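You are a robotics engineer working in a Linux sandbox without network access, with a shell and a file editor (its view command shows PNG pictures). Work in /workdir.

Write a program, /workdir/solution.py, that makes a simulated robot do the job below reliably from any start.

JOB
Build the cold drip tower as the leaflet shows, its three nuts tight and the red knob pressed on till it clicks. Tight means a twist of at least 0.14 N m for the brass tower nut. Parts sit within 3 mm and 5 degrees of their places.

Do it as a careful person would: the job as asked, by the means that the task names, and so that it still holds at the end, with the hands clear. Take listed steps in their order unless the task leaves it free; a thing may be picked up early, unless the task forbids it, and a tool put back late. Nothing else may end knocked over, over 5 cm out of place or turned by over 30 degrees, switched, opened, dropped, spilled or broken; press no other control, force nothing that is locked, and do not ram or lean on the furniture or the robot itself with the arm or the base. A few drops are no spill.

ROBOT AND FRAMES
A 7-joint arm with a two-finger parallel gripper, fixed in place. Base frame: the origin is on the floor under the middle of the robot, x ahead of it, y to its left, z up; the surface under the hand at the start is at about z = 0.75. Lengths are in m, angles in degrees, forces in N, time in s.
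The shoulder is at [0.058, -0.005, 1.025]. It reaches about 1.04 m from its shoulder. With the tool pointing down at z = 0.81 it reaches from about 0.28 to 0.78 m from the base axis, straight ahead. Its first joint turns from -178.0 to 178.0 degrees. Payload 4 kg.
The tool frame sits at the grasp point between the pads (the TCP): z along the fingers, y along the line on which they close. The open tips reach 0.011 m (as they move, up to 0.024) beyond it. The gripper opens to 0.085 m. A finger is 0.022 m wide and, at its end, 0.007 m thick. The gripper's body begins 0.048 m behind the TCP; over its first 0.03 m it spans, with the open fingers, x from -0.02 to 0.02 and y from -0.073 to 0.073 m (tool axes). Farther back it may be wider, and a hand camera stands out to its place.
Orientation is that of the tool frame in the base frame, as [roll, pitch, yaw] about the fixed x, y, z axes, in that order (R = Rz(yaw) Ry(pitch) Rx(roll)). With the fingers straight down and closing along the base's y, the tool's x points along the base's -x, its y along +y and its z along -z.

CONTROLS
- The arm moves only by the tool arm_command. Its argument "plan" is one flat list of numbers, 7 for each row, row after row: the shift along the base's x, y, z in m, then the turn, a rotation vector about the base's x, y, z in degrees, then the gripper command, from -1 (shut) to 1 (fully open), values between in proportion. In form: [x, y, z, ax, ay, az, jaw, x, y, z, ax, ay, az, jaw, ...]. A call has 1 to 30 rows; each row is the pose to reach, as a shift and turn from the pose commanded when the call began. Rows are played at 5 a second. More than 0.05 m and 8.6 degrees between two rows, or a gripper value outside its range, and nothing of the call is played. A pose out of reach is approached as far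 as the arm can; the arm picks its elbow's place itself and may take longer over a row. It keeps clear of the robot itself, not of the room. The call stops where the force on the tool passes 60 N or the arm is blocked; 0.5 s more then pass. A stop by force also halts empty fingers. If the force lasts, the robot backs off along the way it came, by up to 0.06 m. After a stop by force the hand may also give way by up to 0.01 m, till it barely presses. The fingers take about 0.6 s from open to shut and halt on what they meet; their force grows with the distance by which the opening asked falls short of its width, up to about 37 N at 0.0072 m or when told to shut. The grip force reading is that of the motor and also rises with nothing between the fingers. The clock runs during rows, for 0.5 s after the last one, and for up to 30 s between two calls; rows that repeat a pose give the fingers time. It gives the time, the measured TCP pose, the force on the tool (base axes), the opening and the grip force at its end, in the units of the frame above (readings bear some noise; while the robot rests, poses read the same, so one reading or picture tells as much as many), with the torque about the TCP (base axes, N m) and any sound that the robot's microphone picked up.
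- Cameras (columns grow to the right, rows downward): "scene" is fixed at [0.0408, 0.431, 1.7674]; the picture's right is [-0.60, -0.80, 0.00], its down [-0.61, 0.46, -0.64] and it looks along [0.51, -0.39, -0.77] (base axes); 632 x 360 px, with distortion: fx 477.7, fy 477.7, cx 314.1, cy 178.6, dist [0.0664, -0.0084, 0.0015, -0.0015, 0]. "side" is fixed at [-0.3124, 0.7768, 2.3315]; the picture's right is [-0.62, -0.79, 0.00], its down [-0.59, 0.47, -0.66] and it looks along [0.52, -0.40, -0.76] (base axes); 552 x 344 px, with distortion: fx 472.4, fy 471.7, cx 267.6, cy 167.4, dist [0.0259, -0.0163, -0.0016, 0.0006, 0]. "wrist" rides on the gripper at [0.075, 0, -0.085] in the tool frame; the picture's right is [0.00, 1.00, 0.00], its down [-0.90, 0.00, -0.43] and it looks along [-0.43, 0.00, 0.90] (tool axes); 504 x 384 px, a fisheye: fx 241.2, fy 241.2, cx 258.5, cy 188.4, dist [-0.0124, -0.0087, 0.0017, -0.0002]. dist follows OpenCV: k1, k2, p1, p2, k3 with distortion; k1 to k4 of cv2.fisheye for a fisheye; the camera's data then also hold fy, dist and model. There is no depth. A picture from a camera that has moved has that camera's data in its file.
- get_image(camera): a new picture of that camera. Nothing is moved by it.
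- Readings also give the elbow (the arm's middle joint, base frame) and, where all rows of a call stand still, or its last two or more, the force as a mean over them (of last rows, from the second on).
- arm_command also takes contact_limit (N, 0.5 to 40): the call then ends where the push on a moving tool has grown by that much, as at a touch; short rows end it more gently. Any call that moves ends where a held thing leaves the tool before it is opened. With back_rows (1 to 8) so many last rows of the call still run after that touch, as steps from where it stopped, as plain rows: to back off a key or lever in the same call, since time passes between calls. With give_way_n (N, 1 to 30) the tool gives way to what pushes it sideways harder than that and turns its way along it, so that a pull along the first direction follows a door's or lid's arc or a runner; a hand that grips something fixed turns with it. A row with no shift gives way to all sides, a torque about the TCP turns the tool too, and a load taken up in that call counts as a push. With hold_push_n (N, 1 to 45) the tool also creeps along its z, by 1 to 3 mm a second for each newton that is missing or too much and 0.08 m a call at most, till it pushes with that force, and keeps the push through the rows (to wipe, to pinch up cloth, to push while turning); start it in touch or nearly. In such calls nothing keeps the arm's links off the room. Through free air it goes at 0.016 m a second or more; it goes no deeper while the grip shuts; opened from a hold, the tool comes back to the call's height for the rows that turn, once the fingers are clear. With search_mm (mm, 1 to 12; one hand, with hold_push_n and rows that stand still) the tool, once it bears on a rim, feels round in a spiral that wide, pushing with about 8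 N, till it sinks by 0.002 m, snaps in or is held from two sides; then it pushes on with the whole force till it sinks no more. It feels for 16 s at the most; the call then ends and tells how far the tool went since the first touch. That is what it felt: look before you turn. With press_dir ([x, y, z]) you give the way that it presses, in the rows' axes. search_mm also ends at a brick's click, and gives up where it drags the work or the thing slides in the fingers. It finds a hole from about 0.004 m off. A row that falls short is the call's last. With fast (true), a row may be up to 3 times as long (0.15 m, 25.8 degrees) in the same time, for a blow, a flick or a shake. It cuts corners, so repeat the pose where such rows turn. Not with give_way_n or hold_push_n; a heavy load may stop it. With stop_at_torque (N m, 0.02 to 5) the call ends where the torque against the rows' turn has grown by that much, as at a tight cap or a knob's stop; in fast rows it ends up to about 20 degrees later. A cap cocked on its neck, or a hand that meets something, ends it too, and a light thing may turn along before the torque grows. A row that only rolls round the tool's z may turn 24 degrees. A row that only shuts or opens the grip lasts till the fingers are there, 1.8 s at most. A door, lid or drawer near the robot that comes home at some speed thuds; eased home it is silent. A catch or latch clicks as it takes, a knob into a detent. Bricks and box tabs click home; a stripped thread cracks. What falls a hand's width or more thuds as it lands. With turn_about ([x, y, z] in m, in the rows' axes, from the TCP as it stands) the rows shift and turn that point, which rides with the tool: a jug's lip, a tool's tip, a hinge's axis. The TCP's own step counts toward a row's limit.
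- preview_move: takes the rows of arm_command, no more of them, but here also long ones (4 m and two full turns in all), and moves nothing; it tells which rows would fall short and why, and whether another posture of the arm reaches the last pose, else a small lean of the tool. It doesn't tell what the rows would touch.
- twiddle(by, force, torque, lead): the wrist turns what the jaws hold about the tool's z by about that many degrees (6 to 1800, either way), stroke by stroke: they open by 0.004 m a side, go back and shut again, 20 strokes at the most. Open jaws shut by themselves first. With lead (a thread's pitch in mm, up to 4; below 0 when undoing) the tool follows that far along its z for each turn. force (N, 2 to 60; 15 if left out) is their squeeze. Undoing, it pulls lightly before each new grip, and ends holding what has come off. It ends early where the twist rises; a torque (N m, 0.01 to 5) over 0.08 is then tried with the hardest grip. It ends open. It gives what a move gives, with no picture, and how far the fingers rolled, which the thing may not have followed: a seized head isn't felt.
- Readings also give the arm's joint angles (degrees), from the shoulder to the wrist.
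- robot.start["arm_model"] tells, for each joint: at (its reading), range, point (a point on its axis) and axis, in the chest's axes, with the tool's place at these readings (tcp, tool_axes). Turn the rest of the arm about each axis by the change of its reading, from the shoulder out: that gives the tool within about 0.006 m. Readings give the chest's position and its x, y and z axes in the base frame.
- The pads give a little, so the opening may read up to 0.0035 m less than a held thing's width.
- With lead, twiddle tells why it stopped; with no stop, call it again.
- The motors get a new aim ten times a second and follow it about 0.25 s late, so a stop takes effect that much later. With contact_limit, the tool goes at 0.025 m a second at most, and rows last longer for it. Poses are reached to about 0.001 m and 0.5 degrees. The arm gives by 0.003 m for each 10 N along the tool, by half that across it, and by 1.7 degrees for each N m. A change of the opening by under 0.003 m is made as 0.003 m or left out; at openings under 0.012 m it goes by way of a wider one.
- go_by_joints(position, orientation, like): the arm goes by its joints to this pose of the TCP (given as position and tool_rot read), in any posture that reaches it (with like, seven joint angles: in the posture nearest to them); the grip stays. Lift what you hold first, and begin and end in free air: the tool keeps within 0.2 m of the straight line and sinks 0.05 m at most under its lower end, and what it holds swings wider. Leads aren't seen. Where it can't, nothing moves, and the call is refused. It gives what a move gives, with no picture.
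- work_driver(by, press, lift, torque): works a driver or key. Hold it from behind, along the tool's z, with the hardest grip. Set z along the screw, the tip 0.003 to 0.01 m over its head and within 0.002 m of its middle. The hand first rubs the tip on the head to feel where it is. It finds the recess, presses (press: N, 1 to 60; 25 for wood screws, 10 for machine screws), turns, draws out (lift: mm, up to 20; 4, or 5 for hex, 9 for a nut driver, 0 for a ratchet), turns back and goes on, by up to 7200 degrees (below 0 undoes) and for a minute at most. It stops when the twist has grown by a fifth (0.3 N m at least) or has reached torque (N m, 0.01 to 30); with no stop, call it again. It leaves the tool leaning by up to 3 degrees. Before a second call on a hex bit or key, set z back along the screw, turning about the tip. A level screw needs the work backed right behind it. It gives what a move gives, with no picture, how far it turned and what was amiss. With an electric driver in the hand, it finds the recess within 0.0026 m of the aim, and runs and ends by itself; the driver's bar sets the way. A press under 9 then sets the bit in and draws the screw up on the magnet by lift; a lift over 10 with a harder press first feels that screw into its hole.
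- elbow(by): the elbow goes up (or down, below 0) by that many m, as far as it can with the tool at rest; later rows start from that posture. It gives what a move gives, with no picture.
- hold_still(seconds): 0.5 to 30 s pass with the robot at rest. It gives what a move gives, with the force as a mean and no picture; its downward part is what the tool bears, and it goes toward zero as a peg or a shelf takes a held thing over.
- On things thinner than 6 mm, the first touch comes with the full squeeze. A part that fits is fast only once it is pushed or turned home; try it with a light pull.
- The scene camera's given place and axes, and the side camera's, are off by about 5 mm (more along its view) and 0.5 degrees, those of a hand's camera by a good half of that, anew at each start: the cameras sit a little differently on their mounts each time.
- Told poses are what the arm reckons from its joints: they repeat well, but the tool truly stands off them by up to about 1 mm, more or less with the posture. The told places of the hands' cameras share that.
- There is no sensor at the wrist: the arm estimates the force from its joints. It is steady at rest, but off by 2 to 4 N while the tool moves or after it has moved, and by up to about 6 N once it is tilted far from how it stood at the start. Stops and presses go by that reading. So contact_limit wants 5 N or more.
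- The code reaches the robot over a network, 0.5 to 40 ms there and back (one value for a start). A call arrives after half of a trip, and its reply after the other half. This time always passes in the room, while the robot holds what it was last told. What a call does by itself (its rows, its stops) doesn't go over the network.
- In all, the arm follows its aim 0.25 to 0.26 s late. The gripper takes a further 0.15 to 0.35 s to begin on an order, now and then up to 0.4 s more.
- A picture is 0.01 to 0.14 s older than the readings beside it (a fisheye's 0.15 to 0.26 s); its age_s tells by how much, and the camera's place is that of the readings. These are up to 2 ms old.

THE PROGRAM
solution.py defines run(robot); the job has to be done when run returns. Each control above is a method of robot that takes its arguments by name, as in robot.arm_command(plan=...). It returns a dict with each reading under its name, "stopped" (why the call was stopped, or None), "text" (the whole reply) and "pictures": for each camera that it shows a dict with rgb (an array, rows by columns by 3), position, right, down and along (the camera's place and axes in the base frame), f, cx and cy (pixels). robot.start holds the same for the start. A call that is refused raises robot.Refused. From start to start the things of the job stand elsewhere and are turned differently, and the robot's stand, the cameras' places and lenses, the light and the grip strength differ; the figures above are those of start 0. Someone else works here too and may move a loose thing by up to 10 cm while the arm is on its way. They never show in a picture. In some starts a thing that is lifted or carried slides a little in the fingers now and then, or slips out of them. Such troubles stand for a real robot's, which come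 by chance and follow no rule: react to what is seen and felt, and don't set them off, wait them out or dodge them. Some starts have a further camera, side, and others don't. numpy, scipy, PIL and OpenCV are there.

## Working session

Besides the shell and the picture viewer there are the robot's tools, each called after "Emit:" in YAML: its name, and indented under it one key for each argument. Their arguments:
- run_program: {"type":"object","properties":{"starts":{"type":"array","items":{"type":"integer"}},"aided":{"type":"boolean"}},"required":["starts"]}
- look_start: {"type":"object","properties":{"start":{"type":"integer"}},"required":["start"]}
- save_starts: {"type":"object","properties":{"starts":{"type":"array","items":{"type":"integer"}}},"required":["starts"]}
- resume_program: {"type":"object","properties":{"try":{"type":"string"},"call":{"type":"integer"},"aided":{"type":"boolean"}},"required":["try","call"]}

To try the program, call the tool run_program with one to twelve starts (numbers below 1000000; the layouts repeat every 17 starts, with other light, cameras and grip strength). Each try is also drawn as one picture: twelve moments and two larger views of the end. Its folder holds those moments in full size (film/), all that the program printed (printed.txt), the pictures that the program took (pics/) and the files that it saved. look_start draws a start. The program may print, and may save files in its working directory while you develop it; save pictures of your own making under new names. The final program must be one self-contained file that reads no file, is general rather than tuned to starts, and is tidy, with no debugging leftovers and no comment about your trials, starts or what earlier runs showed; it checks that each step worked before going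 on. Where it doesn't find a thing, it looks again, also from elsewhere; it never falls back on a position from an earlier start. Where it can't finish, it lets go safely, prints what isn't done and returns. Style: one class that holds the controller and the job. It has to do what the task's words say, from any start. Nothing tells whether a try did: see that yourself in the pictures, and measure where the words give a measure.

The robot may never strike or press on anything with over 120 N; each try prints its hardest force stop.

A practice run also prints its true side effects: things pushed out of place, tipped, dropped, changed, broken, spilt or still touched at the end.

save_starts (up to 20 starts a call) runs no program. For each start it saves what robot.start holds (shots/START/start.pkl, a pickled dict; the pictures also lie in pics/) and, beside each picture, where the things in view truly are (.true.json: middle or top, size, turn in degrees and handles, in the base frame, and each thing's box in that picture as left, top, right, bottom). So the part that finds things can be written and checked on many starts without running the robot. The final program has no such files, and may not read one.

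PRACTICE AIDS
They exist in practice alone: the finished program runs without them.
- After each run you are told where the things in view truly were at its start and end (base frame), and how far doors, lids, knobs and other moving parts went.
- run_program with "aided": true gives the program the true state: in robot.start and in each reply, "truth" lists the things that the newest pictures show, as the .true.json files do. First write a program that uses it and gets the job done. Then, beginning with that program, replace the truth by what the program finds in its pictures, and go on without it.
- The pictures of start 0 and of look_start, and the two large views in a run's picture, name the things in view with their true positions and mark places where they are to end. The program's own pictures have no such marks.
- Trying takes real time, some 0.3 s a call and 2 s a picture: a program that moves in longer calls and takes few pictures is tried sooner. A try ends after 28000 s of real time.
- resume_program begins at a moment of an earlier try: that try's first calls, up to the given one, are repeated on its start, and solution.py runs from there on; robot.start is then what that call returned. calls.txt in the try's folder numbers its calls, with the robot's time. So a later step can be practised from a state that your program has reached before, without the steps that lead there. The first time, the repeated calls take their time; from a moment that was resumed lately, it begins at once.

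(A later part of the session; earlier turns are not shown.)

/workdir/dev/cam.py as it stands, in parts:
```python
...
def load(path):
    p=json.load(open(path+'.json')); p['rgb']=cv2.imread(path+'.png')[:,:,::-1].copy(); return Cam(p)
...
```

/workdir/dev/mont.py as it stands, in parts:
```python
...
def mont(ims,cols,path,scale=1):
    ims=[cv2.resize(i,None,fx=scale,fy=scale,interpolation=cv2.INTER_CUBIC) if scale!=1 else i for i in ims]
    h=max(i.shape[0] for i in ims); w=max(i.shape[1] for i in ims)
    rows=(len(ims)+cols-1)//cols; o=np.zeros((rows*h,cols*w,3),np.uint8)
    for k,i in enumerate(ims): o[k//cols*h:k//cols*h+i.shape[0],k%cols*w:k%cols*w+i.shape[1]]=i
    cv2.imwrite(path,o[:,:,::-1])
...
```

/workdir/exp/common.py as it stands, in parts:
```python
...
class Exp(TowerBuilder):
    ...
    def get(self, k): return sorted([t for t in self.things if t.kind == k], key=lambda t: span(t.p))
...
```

```bash
cd /workdir; cat exp/common.py; cat exp/e3.py; cat exp/e4.py; cat dev/ba.py; cat dev/cam.py; cat dev/ortho.py; cat dev/lib.py; cat dev/mont.py
```

```text
    def room_gap(self, centres):
        return np.full(centres.shape[:-1], 1.0)

    def columns_of(self, thing):
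        k = KINDS[thing.kind]; x, y, z = thing.p
        if thing.kind == 'base':
            return [(x, y, 0.08, z + 0.016), (x, y, 0.038, z + 0.021)] + [(*r[:2], 0.003, 1.004) for r in thing.p + 0.062 * level(thing.yaw + np.array([0, 120, 240]))]
        if thing.kind == 'shelf':
            return [(x, y, 0.044, z + 0.012)] + [(*r[:2], 0.014, z + 0.012) for r in thing.p + 0.06 * level(thing.yaw + np.array([0, 120, 240]))]
        if thing.kind == 'filter':
            return [(x, y, 0.0195, z + 0.005), (x, y, 0.006, z + 0.054)]
        return [(x, y, k[0], z + k[1])]

    def spheres_of(self, thing):
        out = []
        for x, y, r, top in self.columns_of(Record(kind=thing.kind, p=np.zeros(3), yaw=0)):
            b = min(r, 0.006)
            for z in np.linspace(b, max(top - b, b), int(top / 0.012) + 1):
                out += [(x + d[0], y + d[1], z, b) for d in (r - b) * level(np.arange(0, 360, 30 if r > 0.012 else 360.))]
        return np.array(out)

    def stations(self, p, R, rise, checks):
        low, ok = self.inverse(p, R)
        q = low
        for s in (0.5, 1):
            q, good = self.inverse(p + UP * rise * s, R, q); ok &= good
        gap = np.full(len(p), -1.0)
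        if ok.any():
            gap[ok] = np.min([self.clearance(low[ok], s, c) for s, c in checks], 0)
        side = np.abs(wrap(bearing(R[:, :, 1]) + 90 - bearing(p - self.shoulder)))
        score = np.minimum(gap, 0.012) - 2e-5 * side
        return score, gap, q

KINDS = dict(base=(.08,.014), carafe=(.031,.07), funnel=(.028,.017), pillar=(.009,.1), shelf=(.075,.012), amber=(.028,.062), filter=(.0195,.054), dish=(.0305,.014),
             nut=(.0105,.0145), blue=(.0315,.078), needle=(.0065,.1), lid=(.031,.016), knob=(.0094,.014), rack=(.05,.01))
NAMES = {'tower base':'base','wooden pillar':'pillar','ring shelf':'shelf','banded carafe':'carafe','carafe funnel':'funnel','amber grounds glass':'amber','steel filter':'filter','spreader dish':'dish','blue water glass':'blue','valve needle':'needle'}
import pickle, os
class Exp(TowerBuilder):
    def __init__(self, robot):
        if 'arm_model' not in robot.start:
            robot.start['arm_model'] = pickle.load(open('/workdir/shots/0/start.pkl','rb'))['arm_model']
        super().__init__(robot); self.log = []
    def truth_things(self, truth):
        out = []
        for t in truth:
            if t['name'] not in NAMES: continue
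            k = NAMES[t['name']]; p = np.array([*t['centre'][:2], t['foot_top_z'][0]]); yaw = t['yaw'] + 90
            if k == 'shelf': p = p - 0.0155 * level(yaw)
            out.append(Record(kind=k, p=p, yaw=yaw))
        return out
    def resume(self):
        self.things = self.truth_things(self.robot.get_image(camera='scene')['truth'])
        for k, p in [('knob',(.5469,.0141)),('nut',(.5725,-.2021)),('nut',(.6892,-.349)),('nut',(.4628,.0578)),('lid',(.677,-.2408))]: self.things.append(Record(kind=k,p=np.array([*p,.75]),yaw=0))
        self.base = self.get('base')[0]; self.C = self.base.p
        self.rods = sorted(self.C + 0.062 * level(self.base.yaw + np.array([0,120,240])), key=lambda r: -span(r))
    def get(self, k): return sorted([t for t in self.things if t.kind == k], key=lambda t: span(t.p))
    def free(self, k): return [t for t in self.get(k) if span(t.p - self.C) > .07]
    def snap(self, tag, kind=None):
        r = self.robot.get_image(camera='wrist')
        self.log.append(dict(tag=tag, q=self.now['joint angles'], position=self.now['position'], tool_rot=self.now['tool_rot'], opening=self.now['opening'], pic=r['pictures']['wrist'], truth=r.get('truth')))
        pickle.dump(self.log, open('log.pkl', 'wb'))
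        if kind:
            c = [t for t in r['truth'] if NAMES.get(t['name']) == kind]
            if c:
                t = min(c, key=lambda t: np.linalg.norm(t['centre'] - self.p)); print('   ', tag, t['centre'], t['foot_top_z'], 'tilt', t['tilt'], 'yaw', t['yaw'])
    def say(self, tag):
        n = self.now; print('  ', tag, 't%.0f' % n['clock'], np.round(self.p * 1e3, 1), 'F', n['ft_force'], 'w%.1f' % (n['opening'] * 1e3), 'g', n['grasp_force'], (n['stopped'] or '')[:45], n.get('sound') or '')
    def grab(self, thing, width, lean, h, depth, rise=0.06, headings=np.arange(0, 360, 10.), spare=0.02, offset=None):
        tip = tip_reach(width); h = max(h, 0.003 + depth * np.cos(np.radians(lean)) + 0.011 * np.sin(np.radians(lean)))
        R = aim(headings, lean); P = thing.p + UP * h - R[:, :, 2] * (tip - depth)
        if offset is not None: P = P + offset
        wide = min(width + spare, FULL_WIDTH)
        score, gap, q = self.stations(P, R, rise, [(hand_shape(wide), self.columns([thing] if offset is not None else ())), (hand_shape(width), self.columns([thing]))])
        i = score.argmax(); print(thing.kind, 'pick heading', headings[i], 'gap %.1f' % (gap[i] * 1e3), np.round(np.degrees(q[i])))
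        self.set_jaws(wide); self.travel(q[i]); self.settle(P[i] + UP * rise, R[i]); self.snap(thing.kind + ' hover')
        c = [t for t in self.truth_things(self.log[-1]['truth']) if t.kind == thing.kind]
        if c:
            t = min(c, key=lambda t: span(t.p - thing.p))
            if span(t.p - thing.p) > 0.004:
                print('MOVED', t.p - thing.p); thing.p = t.p; thing.yaw = t.yaw; return self.grab(thing, width, lean, h, depth, rise, headings, spare, offset)
        self.move(P[i] + UP * 0.01); self.settle(P[i], R[i]); self.snap(thing.kind + ' pre'); self.set_jaws(0); self.say('grip')
        self.held = Record(thing=thing, p=(thing.p - P[i]) @ R[i], R=R[i].T @ turn(UP * thing.yaw), wide=wide, lean=lean, heading=headings[i])
        self.shift(UP * rise); self.say('lift'); self.snap(thing.kind + ' held', thing.kind)
    def bring(self, goal, rise, headings=np.arange(0, 360, 3.), spare=0.008):
        H = self.held; R = aim(headings, H.lean); P = goal - R @ H.p
        score, gap, q = self.stations(P, R, rise, [(hand_shape(self.width), self.columns()), (hand_shape(self.width + spare), self.columns())])
        i = score.argmax(); print(H.thing.kind, 'place heading', headings[i], 'gap %.1f' % (gap[i] * 1e3), np.round(np.degrees(q[i])))
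        self.travel(q[i]); self.settle(P[i] + UP * rise, R[i]); self.snap(H.thing.kind + ' over', H.thing.kind)
        return P[i], R[i]
    def foot(self): return self.p + self.R @ self.held.p
    def let_go(self, rise, spare=0.008):
        t = self.held.thing; t.p = self.foot(); self.snap(t.kind + ' down', t.kind); self.set_jaws(self.width + spare + 0.002); self.held = None; self.shift(UP * rise); self.say('off'); self.snap(t.kind + ' done', t.kind)
    def sink(self, P, extra=0.01, limit=6):
        self.move(P + UP * 0.012, step=0.02)
        self.say('near')
        if not self.now['stopped']: self.move(P - UP * extra, step=0.002, contact_limit=limit)
        self.say('touch'); self.rest(); self.say('rest'); print('    foot', np.round(self.foot() * 1e3, 1))

    def grasps(self, kind, width, h, depth, leans, offs=(0,)):
        P, R = [], []
        for lean in leans:
            hh = max(h, 0.003 + depth * np.cos(np.radians(lean)) + 0.011 * abs(np.sin(np.radians(lean))))
            for off in offs:
                spots = [(0.033 * level(f), f + s) for f in range(38, 83, 4) for s in (90, -90)] if kind == 'shelf' else [(np.zeros(3), 0)]
                for c, heading in spots:
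                    r = aim(heading, lean); R.append(r); P.append(c + UP * hh - r @ [off, 0, tip_reach(width) - depth])
        return np.array(P), np.array(R)
    def poses(self, p, yaws, Pg, Rg):
        T = turn(np.outer(yaws, UP))
        return (p + np.einsum('sij,gj->gsi', T, Pg)).reshape(-1, 3), np.einsum('sij,gjk->gsik', T, Rg).reshape(-1, 3, 3)
    def do(self, t, goal, gyaw, width, h, depth, leans, offs=(0,), rise=.04, rise2=.05, spare=.016, ignore=()):
        Pg, Rg = self.grasps(t.kind, width, h, depth, leans, offs); G = len(Pg)
        sym = np.arange(0, 360, 120. if t.kind == 'shelf' else 6.); wide = min(width + spare, FULL_WIDTH)
        P, R = self.poses(t.p, t.yaw + sym, Pg, Rg)
        s1, g1, q1 = self.stations(P, R, rise, [(hand_shape(wide), self.columns([t])), (hand_shape(width), self.columns([t]))])
        P2, R2 = self.poses(goal, gyaw + sym, Pg, Rg); cols = self.columns([t, *ignore])
        s2, g2, q2 = self.stations(P2, R2, rise2, [(hand_shape(width + .008), cols), (hand_shape(width), cols)])
        a, b = s1.reshape(G, -1), s2.reshape(G, -1); g = (np.minimum(a.max(1), b.max(1)) + .2 * (a.max(1) + b.max(1))).argmax()
        i, j = g * len(sym) + a[g].argmax(), g * len(sym) + b[g].argmax()
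        print(t.kind, 'lean %.0f' % np.degrees(np.arctan2(Rg[g][2, 0], -Rg[g][2, 2])), 'gaps %.1f %.1f' % (g1[i] * 1e3, g2[j] * 1e3), np.degrees(q1[i]).round(), np.degrees(q2[j]).round())
        self.set_jaws(wide); self.travel(q1[i]); self.settle(P[i] + UP * rise, R[i]); self.snap(t.kind + ' hover')
        c = [u for u in self.truth_things(self.log[-1]['truth']) if u.kind == t.kind]
        if c:
            u = min(c, key=lambda u: span(u.p - t.p))
            if span(u.p - t.p) > 0.004:
                print('MOVED', u.p - t.p); t.p = u.p; t.yaw = u.yaw; return self.do(t, goal, gyaw, width, h, depth, leans, offs, rise, rise2, spare, ignore)
        self.move(P[i] + UP * 0.01); self.settle(P[i], R[i]); self.snap(t.kind + ' pre'); self.set_jaws(0); self.say('grip')
        self.held = Record(thing=t, p=-Pg[g] @ Rg[g], R=Rg[g].T)
        self.shift(UP * rise); self.snap(t.kind + ' held', t.kind)
        q, _ = self.inverse(P2[[j]] + UP * rise2, R2[[j]])
        self.travel(q[0]); self.settle(P2[j] + UP * rise2, R2[j]); self.snap(t.kind + ' over', t.kind); t.yaw = gyaw
        return P2[j], R2[j]
    def thread(self, P, top, deep=.008):
        self.move(P + UP * (top - self.foot()[2] + self.p[2] - P[2] - deep), step=0.002, contact_limit=6); self.say('enter')
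        if self.now['stopped']:
            self.play([np.zeros(6)] * 5, hold_push_n=8, search_mm=4, press_dir=[0,0,-1]); print('   ', self.now['text'].split('\n')[-1][:200]); self.say('searched'); self.snap('searched', self.held.thing.kind)
def run(robot):
    e = Exp(robot); e.resume(); C = e.C
    for r in e.rods:
        P, R = e.do(e.free('pillar')[0], at_height(r, .766), 0, .018, .088, .014, (58,), rise=.05, rise2=.248, spare=.014)
        e.thread(P, 1.004); e.sink(P, .001); e.let_go(.17)
    P, R = e.do(e.free('shelf')[0], at_height(C, .866), e.base.yaw, .022, .008, .007, (-10,-5,0,5,10), rise2=.15)
    e.thread(P, 1.004); e.sink(P, .004); e.let_go(.17)
    P, R = e.do(e.get('amber')[0], at_height(C, .866), 0, .056, .05, .012, (0,5), (0,.004), rise2=.15); e.sink(P); e.let_go(.13)
    P, R = e.do(e.get('filter')[0], at_height(C, .876), 0, .011, .05, .007, (0,5), rise2=.14, ignore=e.get('amber')); e.sink(P); e.let_go(.11)
    P, R = e.do(e.get('dish')[0], at_height(C, .926), 0, .06, .011, .007, (0,5), rise2=.09); e.sink(P); e.let_go(.09)
    for r in e.rods:
        P, R = e.do(e.free('pillar')[0], at_height(r, .878), 0, .018, .088, .014, (25,), rise=.05, rise2=.136, spare=.014)
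        e.thread(P, 1.004); e.sink(P); e.let_go(.07)
    P, R = e.do(e.free('shelf')[0], at_height(C, .978), e.base.yaw, .022, .008, .007, (20,25,30), rise2=.04, rise=.02)
    e.thread(P, 1.004); e.sink(P, .004); e.let_go(.06)
    for r in e.rods[::-1]:
        P, R = e.do(e.free('nut')[0], at_height(r, 1.0), 0, .021, .0115, .008, (0,), rise2=.014)
        e.move(P - UP * .004, step=.001, contact_limit=6); e.say('nut touch'); print(e.foot().round(4)); e.snap('nut touch')
        for k in range(4):
            e.now = robot.twiddle(by=1800, force=20, torque=0.2, lead=1.0); e.say('twiddle'); print('TW', e.now['text'].split('\n')[-2:], e.now['moment']); e.snap('twiddled')
            if e.now['stopped']: break
        e.held.thing.p = e.foot(); e.held = None; e.jaw = 2 * (e.width + .006) / .085 - 1; e.shift(UP * .03); e.snap('nut done')
    P, R = e.do(e.get('blue')[0], at_height(C, .976), 0, .063, .064, .012, (25,30,35), rise2=.04, rise=.04); e.sink(P); e.let_go(.05); blue = e.get('blue')
    P, R = e.do(e.get('needle')[0], at_height(C, .98), 0, .005, .092, .008, (20,), rise=.05, rise2=.085, ignore=blue); e.sink(P); e.let_go(.04, .012)
    P, R = e.do(e.get('lid')[0], at_height(C, 1.046), 0, .062, .0145, .004, (15,), rise2=.045); e.thread(P, 1.078); e.sink(P); e.let_go(.05)
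    P, R = e.do(e.get('knob')[0], at_height(C, 1.07), 0, .018, .0115, .008, (15,), rise2=.025, ignore=e.get('needle')); e.sink(P)
    for k in range(5): e.shift(-UP * .002); e.say('press'); print(e.now['text'].split('\n')[-1])
    e.let_go(.04)
def run(robot):
    e = Exp(robot); e.resume(); b = e.get('blue')[0]
    C = np.array([.58, -.38, .75])
    P, R = e.do(b, C, 0, .063, .064, .012, (25,30,35), rise2=.04, rise=.04); e.sink(P, .001); e.let_go(.05)
    C = [t for t in e.truth_things(e.log[-1]['truth']) if t.kind == 'blue'][0].p
    def around(tag, z):
        for h, lean, back in ((-20, 25, .0), (-20, 55, .03), (60, 20, .0)):
            R = aim(h - 15., lean); P = at_height(C, z) - back * level(h - 15.)
            e.travel(e.inverse(P[None], R[None])[0][0]); e.snap(tag)
    around('blue look', .88)
    P, R = e.do(e.get('needle')[0], at_height(C, .754) + [.0015, 0, 0], 0, .007, .092, .008, (0,), rise=.05, rise2=.085, ignore=[b]); e.sink(P, .004); e.let_go(.04, .012)
    around('needle look', .89)
    P, R = e.do(e.get('lid')[0], at_height(C, .82), 0, .063, .0145, .004, (0,), rise2=.045); e.thread(P, .853); e.sink(P, .004); e.let_go(.05)
    around('lid look', .89)
    P, R = e.do(e.get('knob')[0], at_height(C, .853), 0, .018, .0115, .008, (0,), rise2=.015, ignore=e.get('needle')); e.sink(P, .012)
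    for k in range(8):
        e.shift(-UP * .002); e.say('press'); print([k for k in e.now if k not in robot.start], e.foot().round(4))
        if 'click' in e.now['text']: print(e.now['text']); break
    e.let_go(.04); around('knob look', .9)
import sys,pickle,numpy as np,cv2
from scipy.spatial.transform import Rotation as Rot
from scipy.optimize import least_squares
from types import SimpleNamespace as NS
def rot(rpy): return Rot.from_euler('xyz',rpy,degrees=True).as_matrix()
def mkview(l):
    p=l['pic']; R=np.array([p['right'],p['down'],p['along']]).T; u,_,vt=np.linalg.svd(R)
    return NS(img=p['rgb'].astype(np.float32),eye=np.array(p['position']),R=u@vt,f=np.array([p['f'],p.get('fy',p['f'])]),c=np.array([p['cx'],p['cy']]),k=p['dist'],tp=np.array(l['position']),tR=rot(l['tool_rot']),w=l['opening'])
def proj(v,P,m=np.zeros(6)):
    Q=((P-v.eye)@v.R-m[:3])@Rot.from_rotvec(m[3:]).as_matrix()
    r=np.hypot(Q[...,0],Q[...,1])+1e-12; th=np.arctan2(r,Q[...,2]); t2=th*th; k=v.k
    return Q[...,:2]*(th*(1+t2*(k[0]+t2*(k[1]+t2*(k[2]+t2*k[3]))))/r)[...,None]*v.f+v.c
def circ(c,r,n=48):
    a=np.arange(n)*2*np.pi/n; d=np.c_[np.cos(a),np.sin(a),0*a]
    return c+r*d, np.c_[-d[:,1],d[:,0],0*a]
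def edges(v,P,T,m,reach,ridge=False):
    uv=proj(v,P,m); t=proj(v,P+1e-4*T,m)-uv; t/=np.linalg.norm(t,axis=1)[:,None]; n=np.c_[t[:,1],-t[:,0]]
    s=np.arange(-reach-1,reach+1.01,0.25); g=(uv[:,None]+s[None,:,None]*n[:,None]).astype(np.float32)
    pr=cv2.remap(v.img,g[...,0],g[...,1],cv2.INTER_CUBIC)
    if ridge: y=pr[...,0]+pr[...,1]-1.5*pr[...,2]; y=cv2.GaussianBlur(y,(9,1),2); G=(y-y.min(1,keepdims=True))[:,3:-3]
    else: G=np.linalg.norm(pr[:,6:]-pr[:,:-6],axis=2)
    s=s[3:-3]; i=np.argmax((G*np.exp(-.5*(s/reach)**2))[:,1:-1],1)+1; k=np.arange(len(P))
    for _ in range(3): i=np.clip(i+(G[k,i+1]>G[k,i])*1-(G[k,i-1]>G[k,i])*1,1,len(s)-2)
    a,b,c=G[k,i-1],G[k,i],G[k,i+1]; ok=(b>=a)&(b>=c)&(b>10)
    off=s[i]+0.25*np.clip(0.5*(a-c)/np.minimum(a-2*b+c,-1e-6),-1,1)
    hand=(uv[:,1]>(200 if v.w<0.03 else 205)+np.maximum(np.abs(uv[:,0]-258)-(35 if v.w<0.03 else 90),0)*0.45)
    ok&=~hand&(np.linalg.norm(uv-v.c,axis=1)<235)&(uv[:,1]>4)
    return uv+off[:,None]*n,n,ok
if __name__=='__main__':
  for st in map(int,sys.argv[1:]):
    d=pickle.load(open('runs/009_start%d/log.pkl'%st,'rb')); V=[mkview(l) for l in d['log']]
    tr={t['name']:t for t in d['start']['truth']}
    L=[('tower base',0.768,0.036,True),('spreader dish',0.764,0.030,False),('carafe funnel',0.767,0.028,False),('amber grounds glass',0.812,0.028,False)]
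    x=np.r_[np.zeros(6),np.concatenate([tr[n]['centre'][:2]+[z,r] for n,z,r,_ in L])]; x0=x.copy()
    for reach in (7,5,3,2,1.5):
        obs=[]
        for j,(n,z,r,rg) in enumerate(L):
            for v in V:
                P,T=circ(x[6+4*j:9+4*j],x[9+4*j]); 
                if np.linalg.norm(P[0]-v.eye)>0.55: continue
                u,nn,ok=edges(v,P,T,x[:6],reach,rg)
                if ok.mean()>0.7: obs.append((j,v,u[ok],nn[ok],ok))
        def res(x,pr=True):
            o=[((proj(v,circ(x[6+4*j:9+4*j],x[9+4*j])[0][ok],x[:6])-u)*nn).sum(1) for j,v,u,nn,ok in obs]
            if not pr: return o
            return np.concatenate(o+[(x-x0)/np.r_[[.01]*3,[.02]*3,[.01,.01,.005,.003]*len(L)]*0.2])
        x=least_squares(res,x,loss='cauchy',f_scale=reach/5,x_scale=0.001,max_nfev=15).x
    print(st,'mount mm',np.round(x[:3]*1e3,2),'deg',np.round(np.degrees(x[3:6]),2),'mad px',np.round(np.median(np.abs(np.concatenate(res(x,False)))),3),len(obs))
    for j,l in enumerate(L): print('   ',l[0],np.round((x[6+4*j:8+4*j]-x0[6+4*j:8+4*j])*1e3,1),np.round(x[8+4*j:10+4*j]*1e3,1),sum(o[0]==j for o in obs))
    v=V[0]; print('   true mount in tool',np.round((v.eye+v.R@x[:3]-v.tp)@v.tR*1e3,1),'told',np.round((v.eye-v.tp)@v.tR*1e3,1))
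import numpy as np, cv2, json, pickle
class Cam:
    def __init__(s,p):
        s.pos=np.array(p['position'],float); R=np.array([p['right'],p['down'],p['along']],float)
        u,_,vt=np.linalg.svd(R); s.R=u@vt
        s.K=np.array([[p['f'],0,p['cx']],[0,p.get('fy',p['f']),p['cy']],[0,0,1.]]); s.d=np.array(p.get('dist',[0]*5),float); s.fish=p.get('model')=='fisheye'
        s.rgb=p.get('rgb')
    def proj(s,P):
        P=np.asarray(P,float); sh=P.shape[:-1]; Q=(P.reshape(-1,3)-s.pos)@s.R.T
        if s.fish:
            r=np.hypot(Q[:,0],Q[:,1])+1e-12; th=np.arctan2(r,Q[:,2]); t2=th*th; k=s.d
            td=th*(1+t2*(k[0]+t2*(k[1]+t2*(k[2]+t2*k[3])))); x=Q[:,0]/r*td; y=Q[:,1]/r*td
        else:
            x=Q[:,0]/Q[:,2]; y=Q[:,1]/Q[:,2]; r2=x*x+y*y; k=s.d; f=1+k[0]*r2+k[1]*r2*r2+k[4]*r2**3
            x,y=x*f+2*k[2]*x*y+k[3]*(r2+2*x*x), y*f+k[2]*(r2+2*y*y)+2*k[3]*x*y
        return np.stack([x*s.K[0,0]+s.K[0,2],y*s.K[1,1]+s.K[1,2]],-1).reshape(sh+(2,))
    def ray(s,uv):
        uv=np.asarray(uv,float); sh=uv.shape[:-1]; uv=uv.reshape(-1,2)
        if s.fish:
            x=(uv[:,0]-s.K[0,2])/s.K[0,0]; y=(uv[:,1]-s.K[1,2])/s.K[1,1]; td=np.hypot(x,y)+1e-12; th=td.copy(); k=s.d
            for _ in range(8):
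                t2=th*th; th=td/(1+t2*(k[0]+t2*(k[1]+t2*(k[2]+t2*k[3]))))
            q=np.stack([x/td*np.sin(th),y/td*np.sin(th),np.cos(th)],-1)
        else:
            n=cv2.undistortPoints(uv.reshape(-1,1,2),s.K,s.d).reshape(-1,2); q=np.c_[n,np.ones(len(n))]; q/=np.linalg.norm(q,axis=1)[:,None]
        return (q@s.R).reshape(sh+(3,))
    def hit(s,uv,z):
        r=s.ray(uv); t=(z-s.pos[2])/r[...,2]; return s.pos+r*t[...,None]
def load(path):
    p=json.load(open(path+'.json')); p['rgb']=cv2.imread(path+'.png')[:,:,::-1].copy(); return Cam(p)
def tri(cams,uvs):
    A=np.zeros((3,3)); b=np.zeros(3)
    for c,uv in zip(cams,uvs):
        r=c.ray(uv); M=np.eye(3)-np.outer(r,r); A+=M; b+=M@c.pos
    return np.linalg.solve(A,b)
from cam import *
import sys
def ortho(c,ctr,z,half,s,gamma=1.0,grid=0.01):
    t=np.arange(-half,half,1/s); X,Y=np.meshgrid(-t,-t,indexing='ij')
    uv=c.proj(np.stack([X+ctr[0],Y+ctr[1],0*X+z],-1)).astype(np.float32)
    im=cv2.remap(c.rgb[:,:,::-1].copy(),uv[...,0],uv[...,1],cv2.INTER_CUBIC)
    im=((im/255.)**gamma*255).astype(np.uint8)
    if grid:
        for g in np.arange(-int(half/grid),int(half/grid)+1)*grid:
            k=int(round((g+half)*s))
            for g2 in np.arange(-int(half/grid),int(half/grid)+1)*grid:
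                k2=int(round((g2+half)*s)); cv2.circle(im,(k,k2),1,(0,0,255) if abs(g)<1e-6 or abs(g2)<1e-6 else (255,0,255),-1)
    return im
if __name__=='__main__':
    L=lambda n:load('../runs/005_start0/pics/%03d_wrist'%n)
    a=ortho(L(55),[0.709,0.169],0.762,0.09,5000,1.5)
    b=ortho(L(59),[0.655,-0.029],0.764,0.09,5000)
    c=ortho(L(53),[0.52,0.21],0.86,0.09,5000)
    d=ortho(L(59),[0.655,-0.029],1.004,0.09,5000)
    cv2.imwrite('../tmp/m.png',np.vstack([np.hstack([a,b]),np.hstack([c,d])]))
import numpy as np, math
from scipy.spatial.transform import Rotation as Rot
def rot(rpy): return Rot.from_euler('xyz',rpy,degrees=True).as_matrix()
def down(yaw=0., lean=0.):
    """tool down; yaw=0: tool x along base -x. lean>0: tip points forward (along heading)"""
    return Rot.from_euler('z',yaw,degrees=True).as_matrix()@Rot.from_euler('y',-lean,degrees=True).as_matrix()@np.diag([-1.,1,-1])
class Arm:
    def __init__(s,robot):
        s.r=robot; s.last=robot.start; s.p=np.array(s.last['position'],float); s.R=rot(s.last['tool_rot']); s.jaw=1.0
    def go(s,p=None,R=None,jaw=None,step=0.045,astep=8.0,hold=0,**kw):
        p=s.p if p is None else np.array(p,float); R=s.R if R is None else R
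        if jaw is not None: s.jaw=jaw
        while True:
            d=p-s.p; rv=Rot.from_matrix(R@s.R.T).as_rotvec(degrees=True)
            n=max(1,math.ceil(np.linalg.norm(d)/step),math.ceil(np.linalg.norm(rv)/astep))
            m=min(n,30-hold); rows=[]
            for i in range(1,m+1): rows+=list(d*i/n)+list(rv*i/n)+[s.jaw]
            rows+=rows[-7:]*hold
            s.last=s.r.arm_command(plan=[float(v) for v in rows],**kw)
            if s.last['stopped'] or 'out of reach' in s.last['text']:
                print('STOP',s.last['text'])
                s.p=np.array(s.last['position'],float); s.R=rot(s.last['tool_rot']); return s.last
            s.p=s.p+d*m/n; s.R=Rot.from_rotvec(rv*m/n,degrees=True).as_matrix()@s.R
            if m==n: return s.last
    def pic(s,cam='wrist'):
        return s.r.get_image(camera=cam)
import sys,pickle,cv2,numpy as np
def mont(ims,cols,path,scale=1):
    ims=[cv2.resize(i,None,fx=scale,fy=scale,interpolation=cv2.INTER_CUBIC) if scale!=1 else i for i in ims]
    h=max(i.shape[0] for i in ims); w=max(i.shape[1] for i in ims)
    rows=(len(ims)+cols-1)//cols; o=np.zeros((rows*h,cols*w,3),np.uint8)
    for k,i in enumerate(ims): o[k//cols*h:k//cols*h+i.shape[0],k%cols*w:k%cols*w+i.shape[1]]=i
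    cv2.imwrite(path,o[:,:,::-1])
if __name__=='__main__':
    d=pickle.load(open('runs/009_start%s/log.pkl'%sys.argv[1],'rb'))
    mont([l['pic']['rgb'] for l in d['log']][:12],3,'tmp/m.png')
```

View /workdir/start0/pics/000_scene.png

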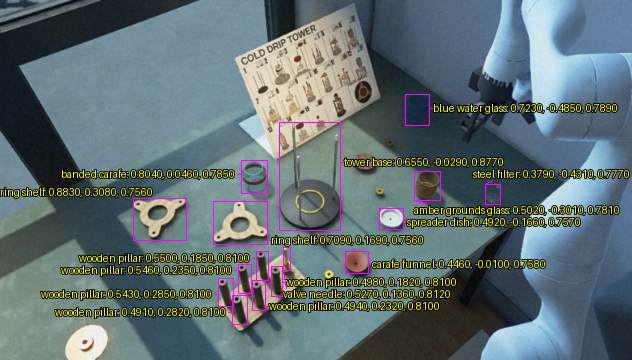

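```bash
cd /workdir; python3 dev/mont.py 2; ls runs; ls runs/009_start0 | head; python3 -c "
import pickle,numpy as np
d=pickle.load(open('runs/009_start2/log.pkl','rb'))
print(d['start'].keys())
for l in d['log']: print(l['tag'],l['position'],l['tool_rot'],l['opening'],l['pic'].get('age_s'))
print(d['log'][0]['pic'].keys())
for t in d['start']['truth']: print(t)
"; nproc; free -g
```

```text
002_start0
003_start0
004_start0
005_start0
006_start0
007_start0
008_start0
008_start3
009_start0
009_start1
009_start2
009_start3
009_start4
009_start5
009_start6
009_start7
009_start8
010_start0
011_start0
012_start0
013_start0
014_start0
015_start0
016_start0
017_start0
018_start0
019_start0
020_start0
calls.txt
film
film.png
log.pkl
pics
printed.txt
solution.py
dict_keys(['stopped', 'text', 'clock', 'position', 'tool_rot', 'ft_force', 'moment', 'opening', 'grasp_force', 'joint angles', 'elbow', 'chest position', 'chest axes', 'truth', 'pictures', 'arm_model'])
survey [0.3653, 0.3959, 1.0796] [-179.9, -24.8, 52.0] 0.0053 0.223
survey [0.4824, 0.268, 1.0797] [179.8, -25.0, 32.6] 0.0053 0.22
survey [0.5488, 0.1061, 1.08] [-179.9, -25.1, 12.4] 0.0053 0.222
survey [0.5553, -0.0664, 1.08] [179.8, -24.8, -7.6] 0.0053 0.21
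survey [0.5027, -0.2323, 1.0799] [179.9, -24.9, -27.3] 0.0053 0.229
survey [0.3965, -0.3695, 1.0799] [-180.0, -24.9, -47.8] 0.0053 0.224
tower [0.6193, 0.0224, 1.0596] [179.9, -20.1, 2.3] 0.0549 0.21
tower [0.6093, 0.0223, 1.0496] [179.9, -54.7, 2.6] 0.0549 0.232
tower [0.6391, 0.0234, 1.0599] [-179.8, 0.1, 92.2] 0.0549 0.23
tower [0.6591, 0.0246, 1.06] [179.9, 0.0, 162.1] 0.0549 0.241
tower [0.6595, 0.0241, 1.06] [-179.8, 0.0, 2.3] 0.0549 0.239
tower [0.6391, 0.0236, 1.06] [-179.8, 0.1, -87.7] 0.0549 0.231
tower [0.6593, 0.0244, 1.0599] [180.0, 0.1, -157.8] 0.0549 0.228
dict_keys(['position', 'right', 'down', 'along', 'f', 'cx', 'cy', 'fy', 'dist', 'model', 'age_s', 'rgb'])
{'name': 'tower base', 'centre': [0.747, 0.028, 0.877], 'size': [0.16, 0.16, 0.254], 'yaw': -111.0, 'tilt': 0, 'foot_top_z': [0.75, 1.004]}
{'name': 'wooden pillar', 'centre': [0.487, 0.226, 0.81], 'size': [0.018, 0.018, 0.1], 'yaw': -75.0, 'tilt': 0, 'foot_top_z': [0.76, 0.86]}
{'name': 'wooden pillar', 'centre': [0.537, 0.24, 0.81], 'size': [0.018, 0.018, 0.1], 'yaw': -75.0, 'tilt': 0, 'foot_top_z': [0.76, 0.86]}
{'name': 'wooden pillar', 'centre': [0.5, 0.178, 0.81], 'size': [0.018, 0.018, 0.1], 'yaw': -75.0, 'tilt': 0, 'foot_top_z': [0.76, 0.86]}
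{'name': 'ring shelf', 'centre': [0.589, 0.352, 0.756], 'size': [0.133, 0.119, 0.012], 'yaw': 4.0, 'tilt': 0, 'foot_top_z': [0.75, 0.762]}
{'name': 'wooden pillar', 'centre': [0.55, 0.191, 0.81], 'size': [0.018, 0.018, 0.1], 'yaw': -75.0, 'tilt': 0, 'foot_top_z': [0.76, 0.86]}
{'name': 'wooden pillar', 'centre': [0.513, 0.13, 0.81], 'size': [0.018, 0.018, 0.1], 'yaw': -75.0, 'tilt': 0, 'foot_top_z': [0.76, 0.86]}
{'name': 'wooden pillar', 'centre': [0.563, 0.143, 0.81], 'size': [0.018, 0.018, 0.1], 'yaw': -75.0, 'tilt': 0, 'foot_top_z': [0.76, 0.86]}
{'name': 'ring shelf', 'centre': [0.833, 0.229, 0.756], 'size': [0.133, 0.119, 0.012], 'yaw': 171.0, 'tilt': 0, 'foot_top_z': [0.75, 0.762]}
{'name': 'banded carafe', 'centre': [0.425, -0.127, 0.785], 'size': [0.064, 0.062, 0.07], 'yaw': -85.0, 'tilt': 0, 'foot_top_z': [0.75, 0.82]}
{'name': 'carafe funnel', 'centre': [0.567, -0.035, 0.758], 'size': [0.056, 0.056, 0.017], 'yaw': 65.0, 'tilt': 0, 'foot_top_z': [0.75, 0.767]}
{'name': 'amber grounds glass', 'centre': [0.722, -0.182, 0.781], 'size': [0.056, 0.055, 0.062], 'yaw': 13.0, 'tilt': 0, 'foot_top_z': [0.75, 0.812]}
{'name': 'steel filter', 'centre': [0.454, -0.377, 0.777], 'size': [0.039, 0.039, 0.054], 'yaw': -158.0, 'tilt': 0, 'foot_top_z': [0.75, 0.804]}
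{'name': 'spreader dish', 'centre': [0.461, -0.462, 0.757], 'size': [0.06, 0.06, 0.014], 'yaw': 90.0, 'tilt': 0, 'foot_top_z': [0.75, 0.764]}
{'name': 'blue water glass', 'centre': [0.674, -0.452, 0.789], 'size': [0.064, 0.062, 0.078], 'yaw': -4.0, 'tilt': 0, 'foot_top_z': [0.75, 0.828]}
{'name': 'valve needle', 'centre': [0.55, 0.09, 0.812], 'size': [0.013, 0.013, 0.1], 'yaw': -75.0, 'tilt': 0, 'foot_top_z': [0.762, 0.862]}
2
               total        used        free      shared  buff/cache   available
Mem:               3           0           3           0           0           3
Swap:              0           0           0
```

View /workdir/tmp/m.png

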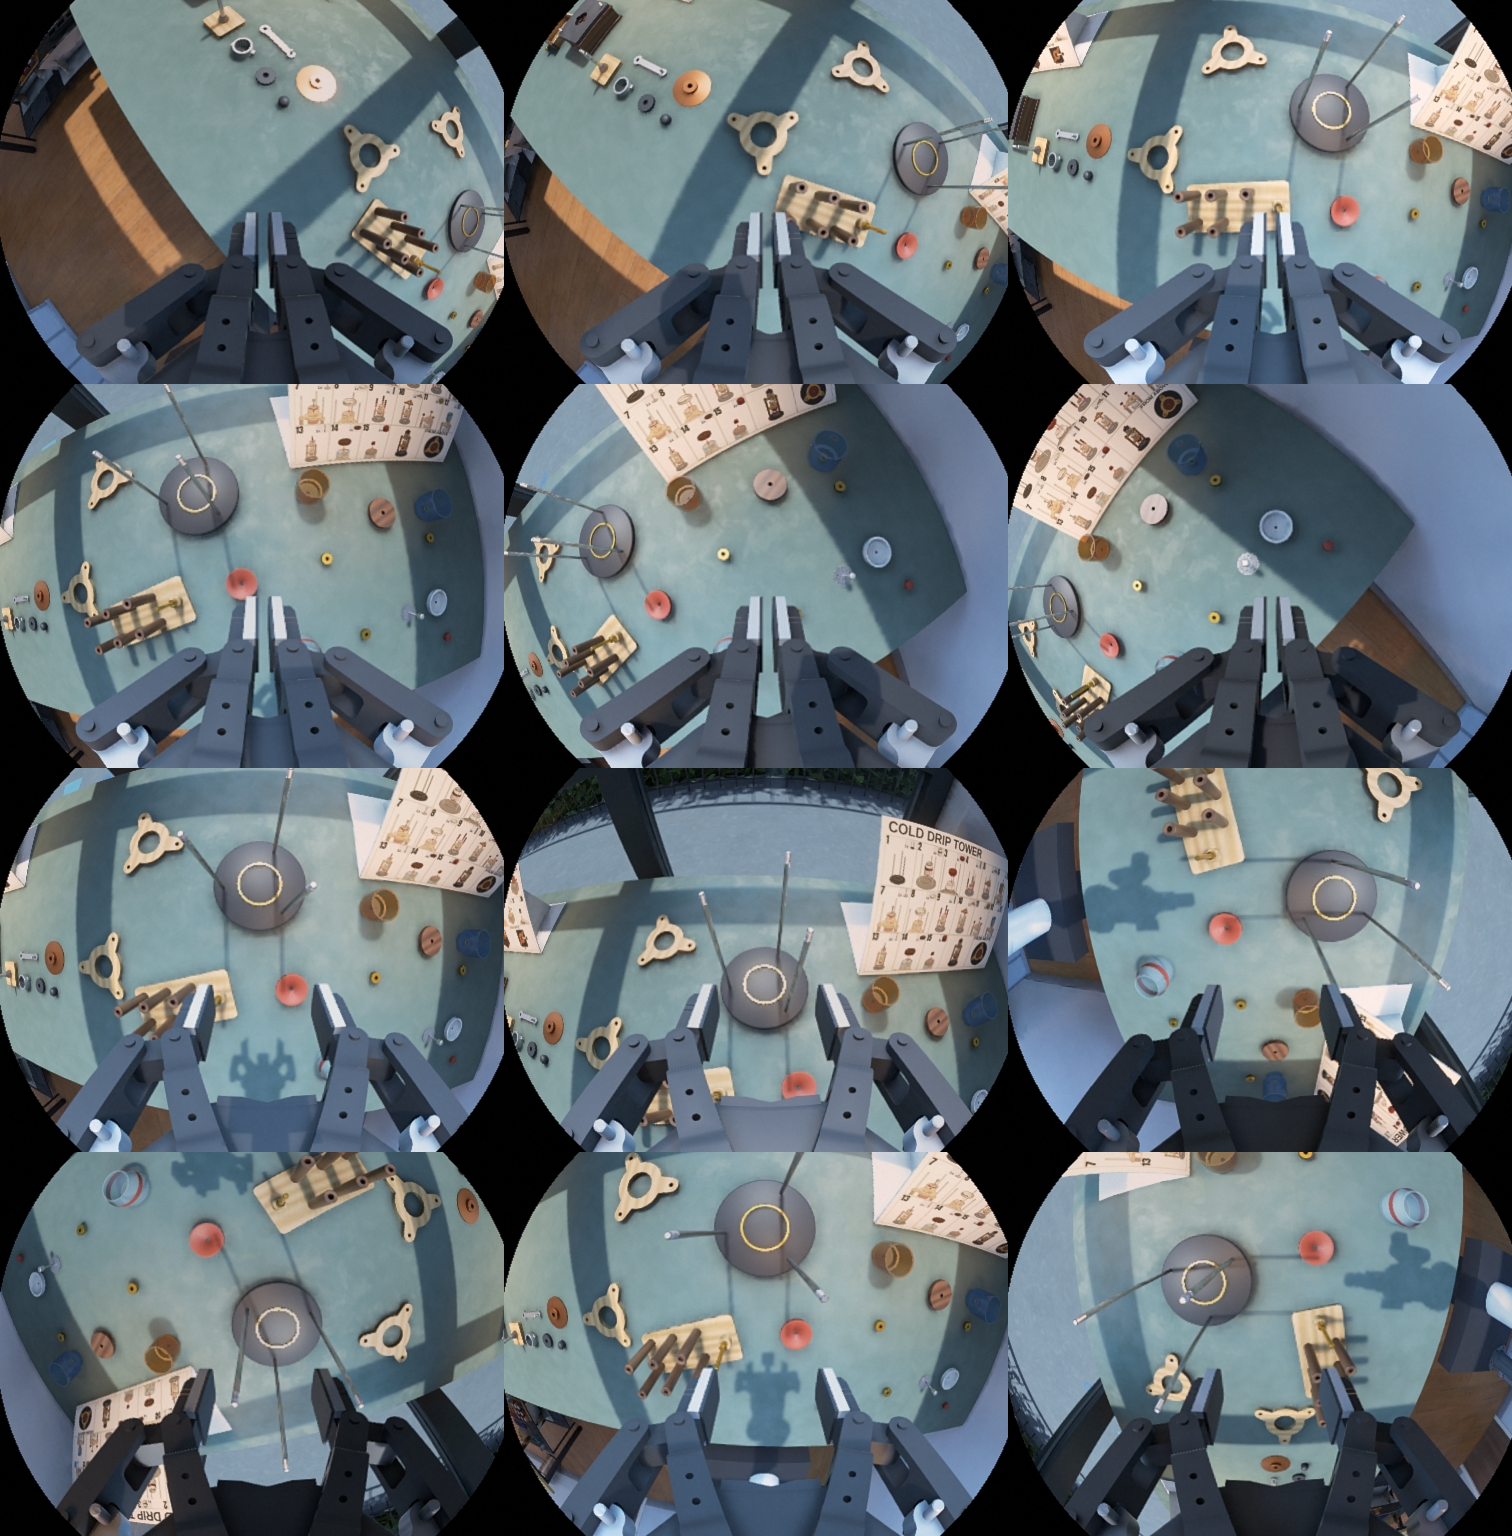

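```bash
cd /workdir; python3 -c "
import pickle,sys
sys.path.insert(0,'dev')
from mont import mont
for r in ('010','019','020'):
    L=pickle.load(open('runs/%s_start0/log.pkl'%r,'rb')); print(r,[(i,l['tag']) for i,l in enumerate(L)] if isinstance(L,list) else L.keys())
L=pickle.load(open('runs/019_start0/log.pkl','rb'))
sel=[l for l in L if l['tag'].endswith('over') and not l['tag'].endswith('hover')]
mont([l['pic']['rgb'] for l in sel][:16],4,'tmp/m.png')
print([l['tag'] for l in sel])
"; grep -l drag runs/*/solution.py; ls runs/01[1-8]_start0/*.pkl
```

```text
010 [(0, 'carafe hover'), (1, 'carafe pre'), (2, 'carafe held'), (3, 'carafe over'), (4, 'carafe down'), (5, 'carafe done'), (6, 'funnel hover'), (7, 'funnel pre'), (8, 'funnel held'), (9, 'funnel over'), (10, 'funnel down'), (11, 'funnel done')]
019 [(0, 'pillar hover'), (1, 'pillar pre'), (2, 'pillar held'), (3, 'pillar over'), (4, 'pillar down'), (5, 'pillar done'), (6, 'pillar hover'), (7, 'pillar pre'), (8, 'pillar held'), (9, 'pillar over'), (10, 'pillar down'), (11, 'pillar done'), (12, 'pillar hover'), (13, 'pillar pre'), (14, 'pillar held'), (15, 'pillar over'), (16, 'pillar down'), (17, 'pillar done'), (18, 'shelf hover'), (19, 'shelf pre'), (20, 'shelf held'), (21, 'shelf over'), (22, 'shelf down'), (23, 'shelf done'), (24, 'amber hover'), (25, 'amber pre'), (26, 'amber held'), (27, 'amber over'), (28, 'amber down'), (29, 'amber done'), (30, 'filter hover'), (31, 'filter pre'), (32, 'filter held'), (33, 'filter over'), (34, 'filter down'), (35, 'filter done'), (36, 'dish hover'), (37, 'dish pre'), (38, 'dish held'), (39, 'dish over'), (40, 'dish down'), (41, 'dish done'), (42, 'pillar hover'), (43, 'pillar pre'), (44, 'pillar held'), (45, 'pillar over'), (46, 'pillar down'), (47, 'pillar done'), (48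, 'pillar hover'), (49, 'pillar pre'), (50, 'pillar held'), (51, 'pillar over'), (52, 'searched'), (53, 'pillar down'), (54, 'pillar done'), (55, 'pillar hover'), (56, 'pillar pre'), (57, 'pillar held'), (58, 'pillar over'), (59, 'pillar down'), (60, 'pillar done'), (61, 'shelf hover'), (62, 'shelf pre'), (63, 'shelf held'), (64, 'shelf over'), (65, 'searched'), (66, 'shelf down'), (67, 'shelf done'), (68, 'nut hover'), (69, 'nut pre'), (70, 'nut held'), (71, 'nut over'), (72, 'nut touch'), (73, 'twiddled'), (74, 'nut done'), (75, 'nut hover'), (76, 'nut pre'), (77, 'nut held'), (78, 'nut over'), (79, 'nut touch'), (80, 'twiddled'), (81, 'nut done'), (82, 'nut hover'), (83, 'nut pre'), (84, 'nut held'), (85, 'nut over'), (86, 'nut touch'), (87, 'twiddled'), (88, 'twiddled'), (89, 'twiddled'), (90, 'nut done'), (91, 'blue hover'), (92, 'blue pre'), (93, 'blue held'), (94, 'blue over'), (95, 'blue down'), (96, 'blue done'), (97, 'needle hover'), (98, 'needle pre'), (99, 'needle held'), (100, 'needle over'), (101, 'needle down'), (102, 'needle done'), (103, 'lid hover'), (104, 'lid pre'), (105, 'lid held'), (106, 'lid over'), (107, 'lid down'), (108, 'lid done')]
020 [(0, 'blue hover'), (1, 'blue pre'), (2, 'blue held'), (3, 'blue over'), (4, 'blue down'), (5, 'blue done'), (6, 'blue look'), (7, 'blue look'), (8, 'blue look'), (9, 'needle hover'), (10, 'needle pre'), (11, 'needle held'), (12, 'needle over'), (13, 'needle down'), (14, 'needle done'), (15, 'needle look'), (16, 'needle look'), (17, 'needle look'), (18, 'lid hover'), (19, 'lid pre'), (20, 'lid held'), (21, 'lid over'), (22, 'lid down'), (23, 'lid done'), (24, 'lid look'), (25, 'lid look'), (26, 'lid look'), (27, 'knob hover'), (28, 'knob pre'), (29, 'knob held'), (30, 'knob over'), (31, 'knob down'), (32, 'knob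 done'), (33, 'knob look'), (34, 'knob look'), (35, 'knob look')]
['pillar over', 'pillar over', 'pillar over', 'shelf over', 'amber over', 'filter over', 'dish over', 'pillar over', 'pillar over', 'pillar over', 'shelf over', 'nut over', 'nut over', 'nut over', 'blue over', 'needle over', 'lid over']
runs/007_start0/solution.py
runs/011_start0/log.pkl
runs/012_start0/log.pkl
runs/014_start0/log.pkl
runs/015_start0/log.pkl
runs/016_start0/log.pkl
runs/018_start0/log.pkl
```

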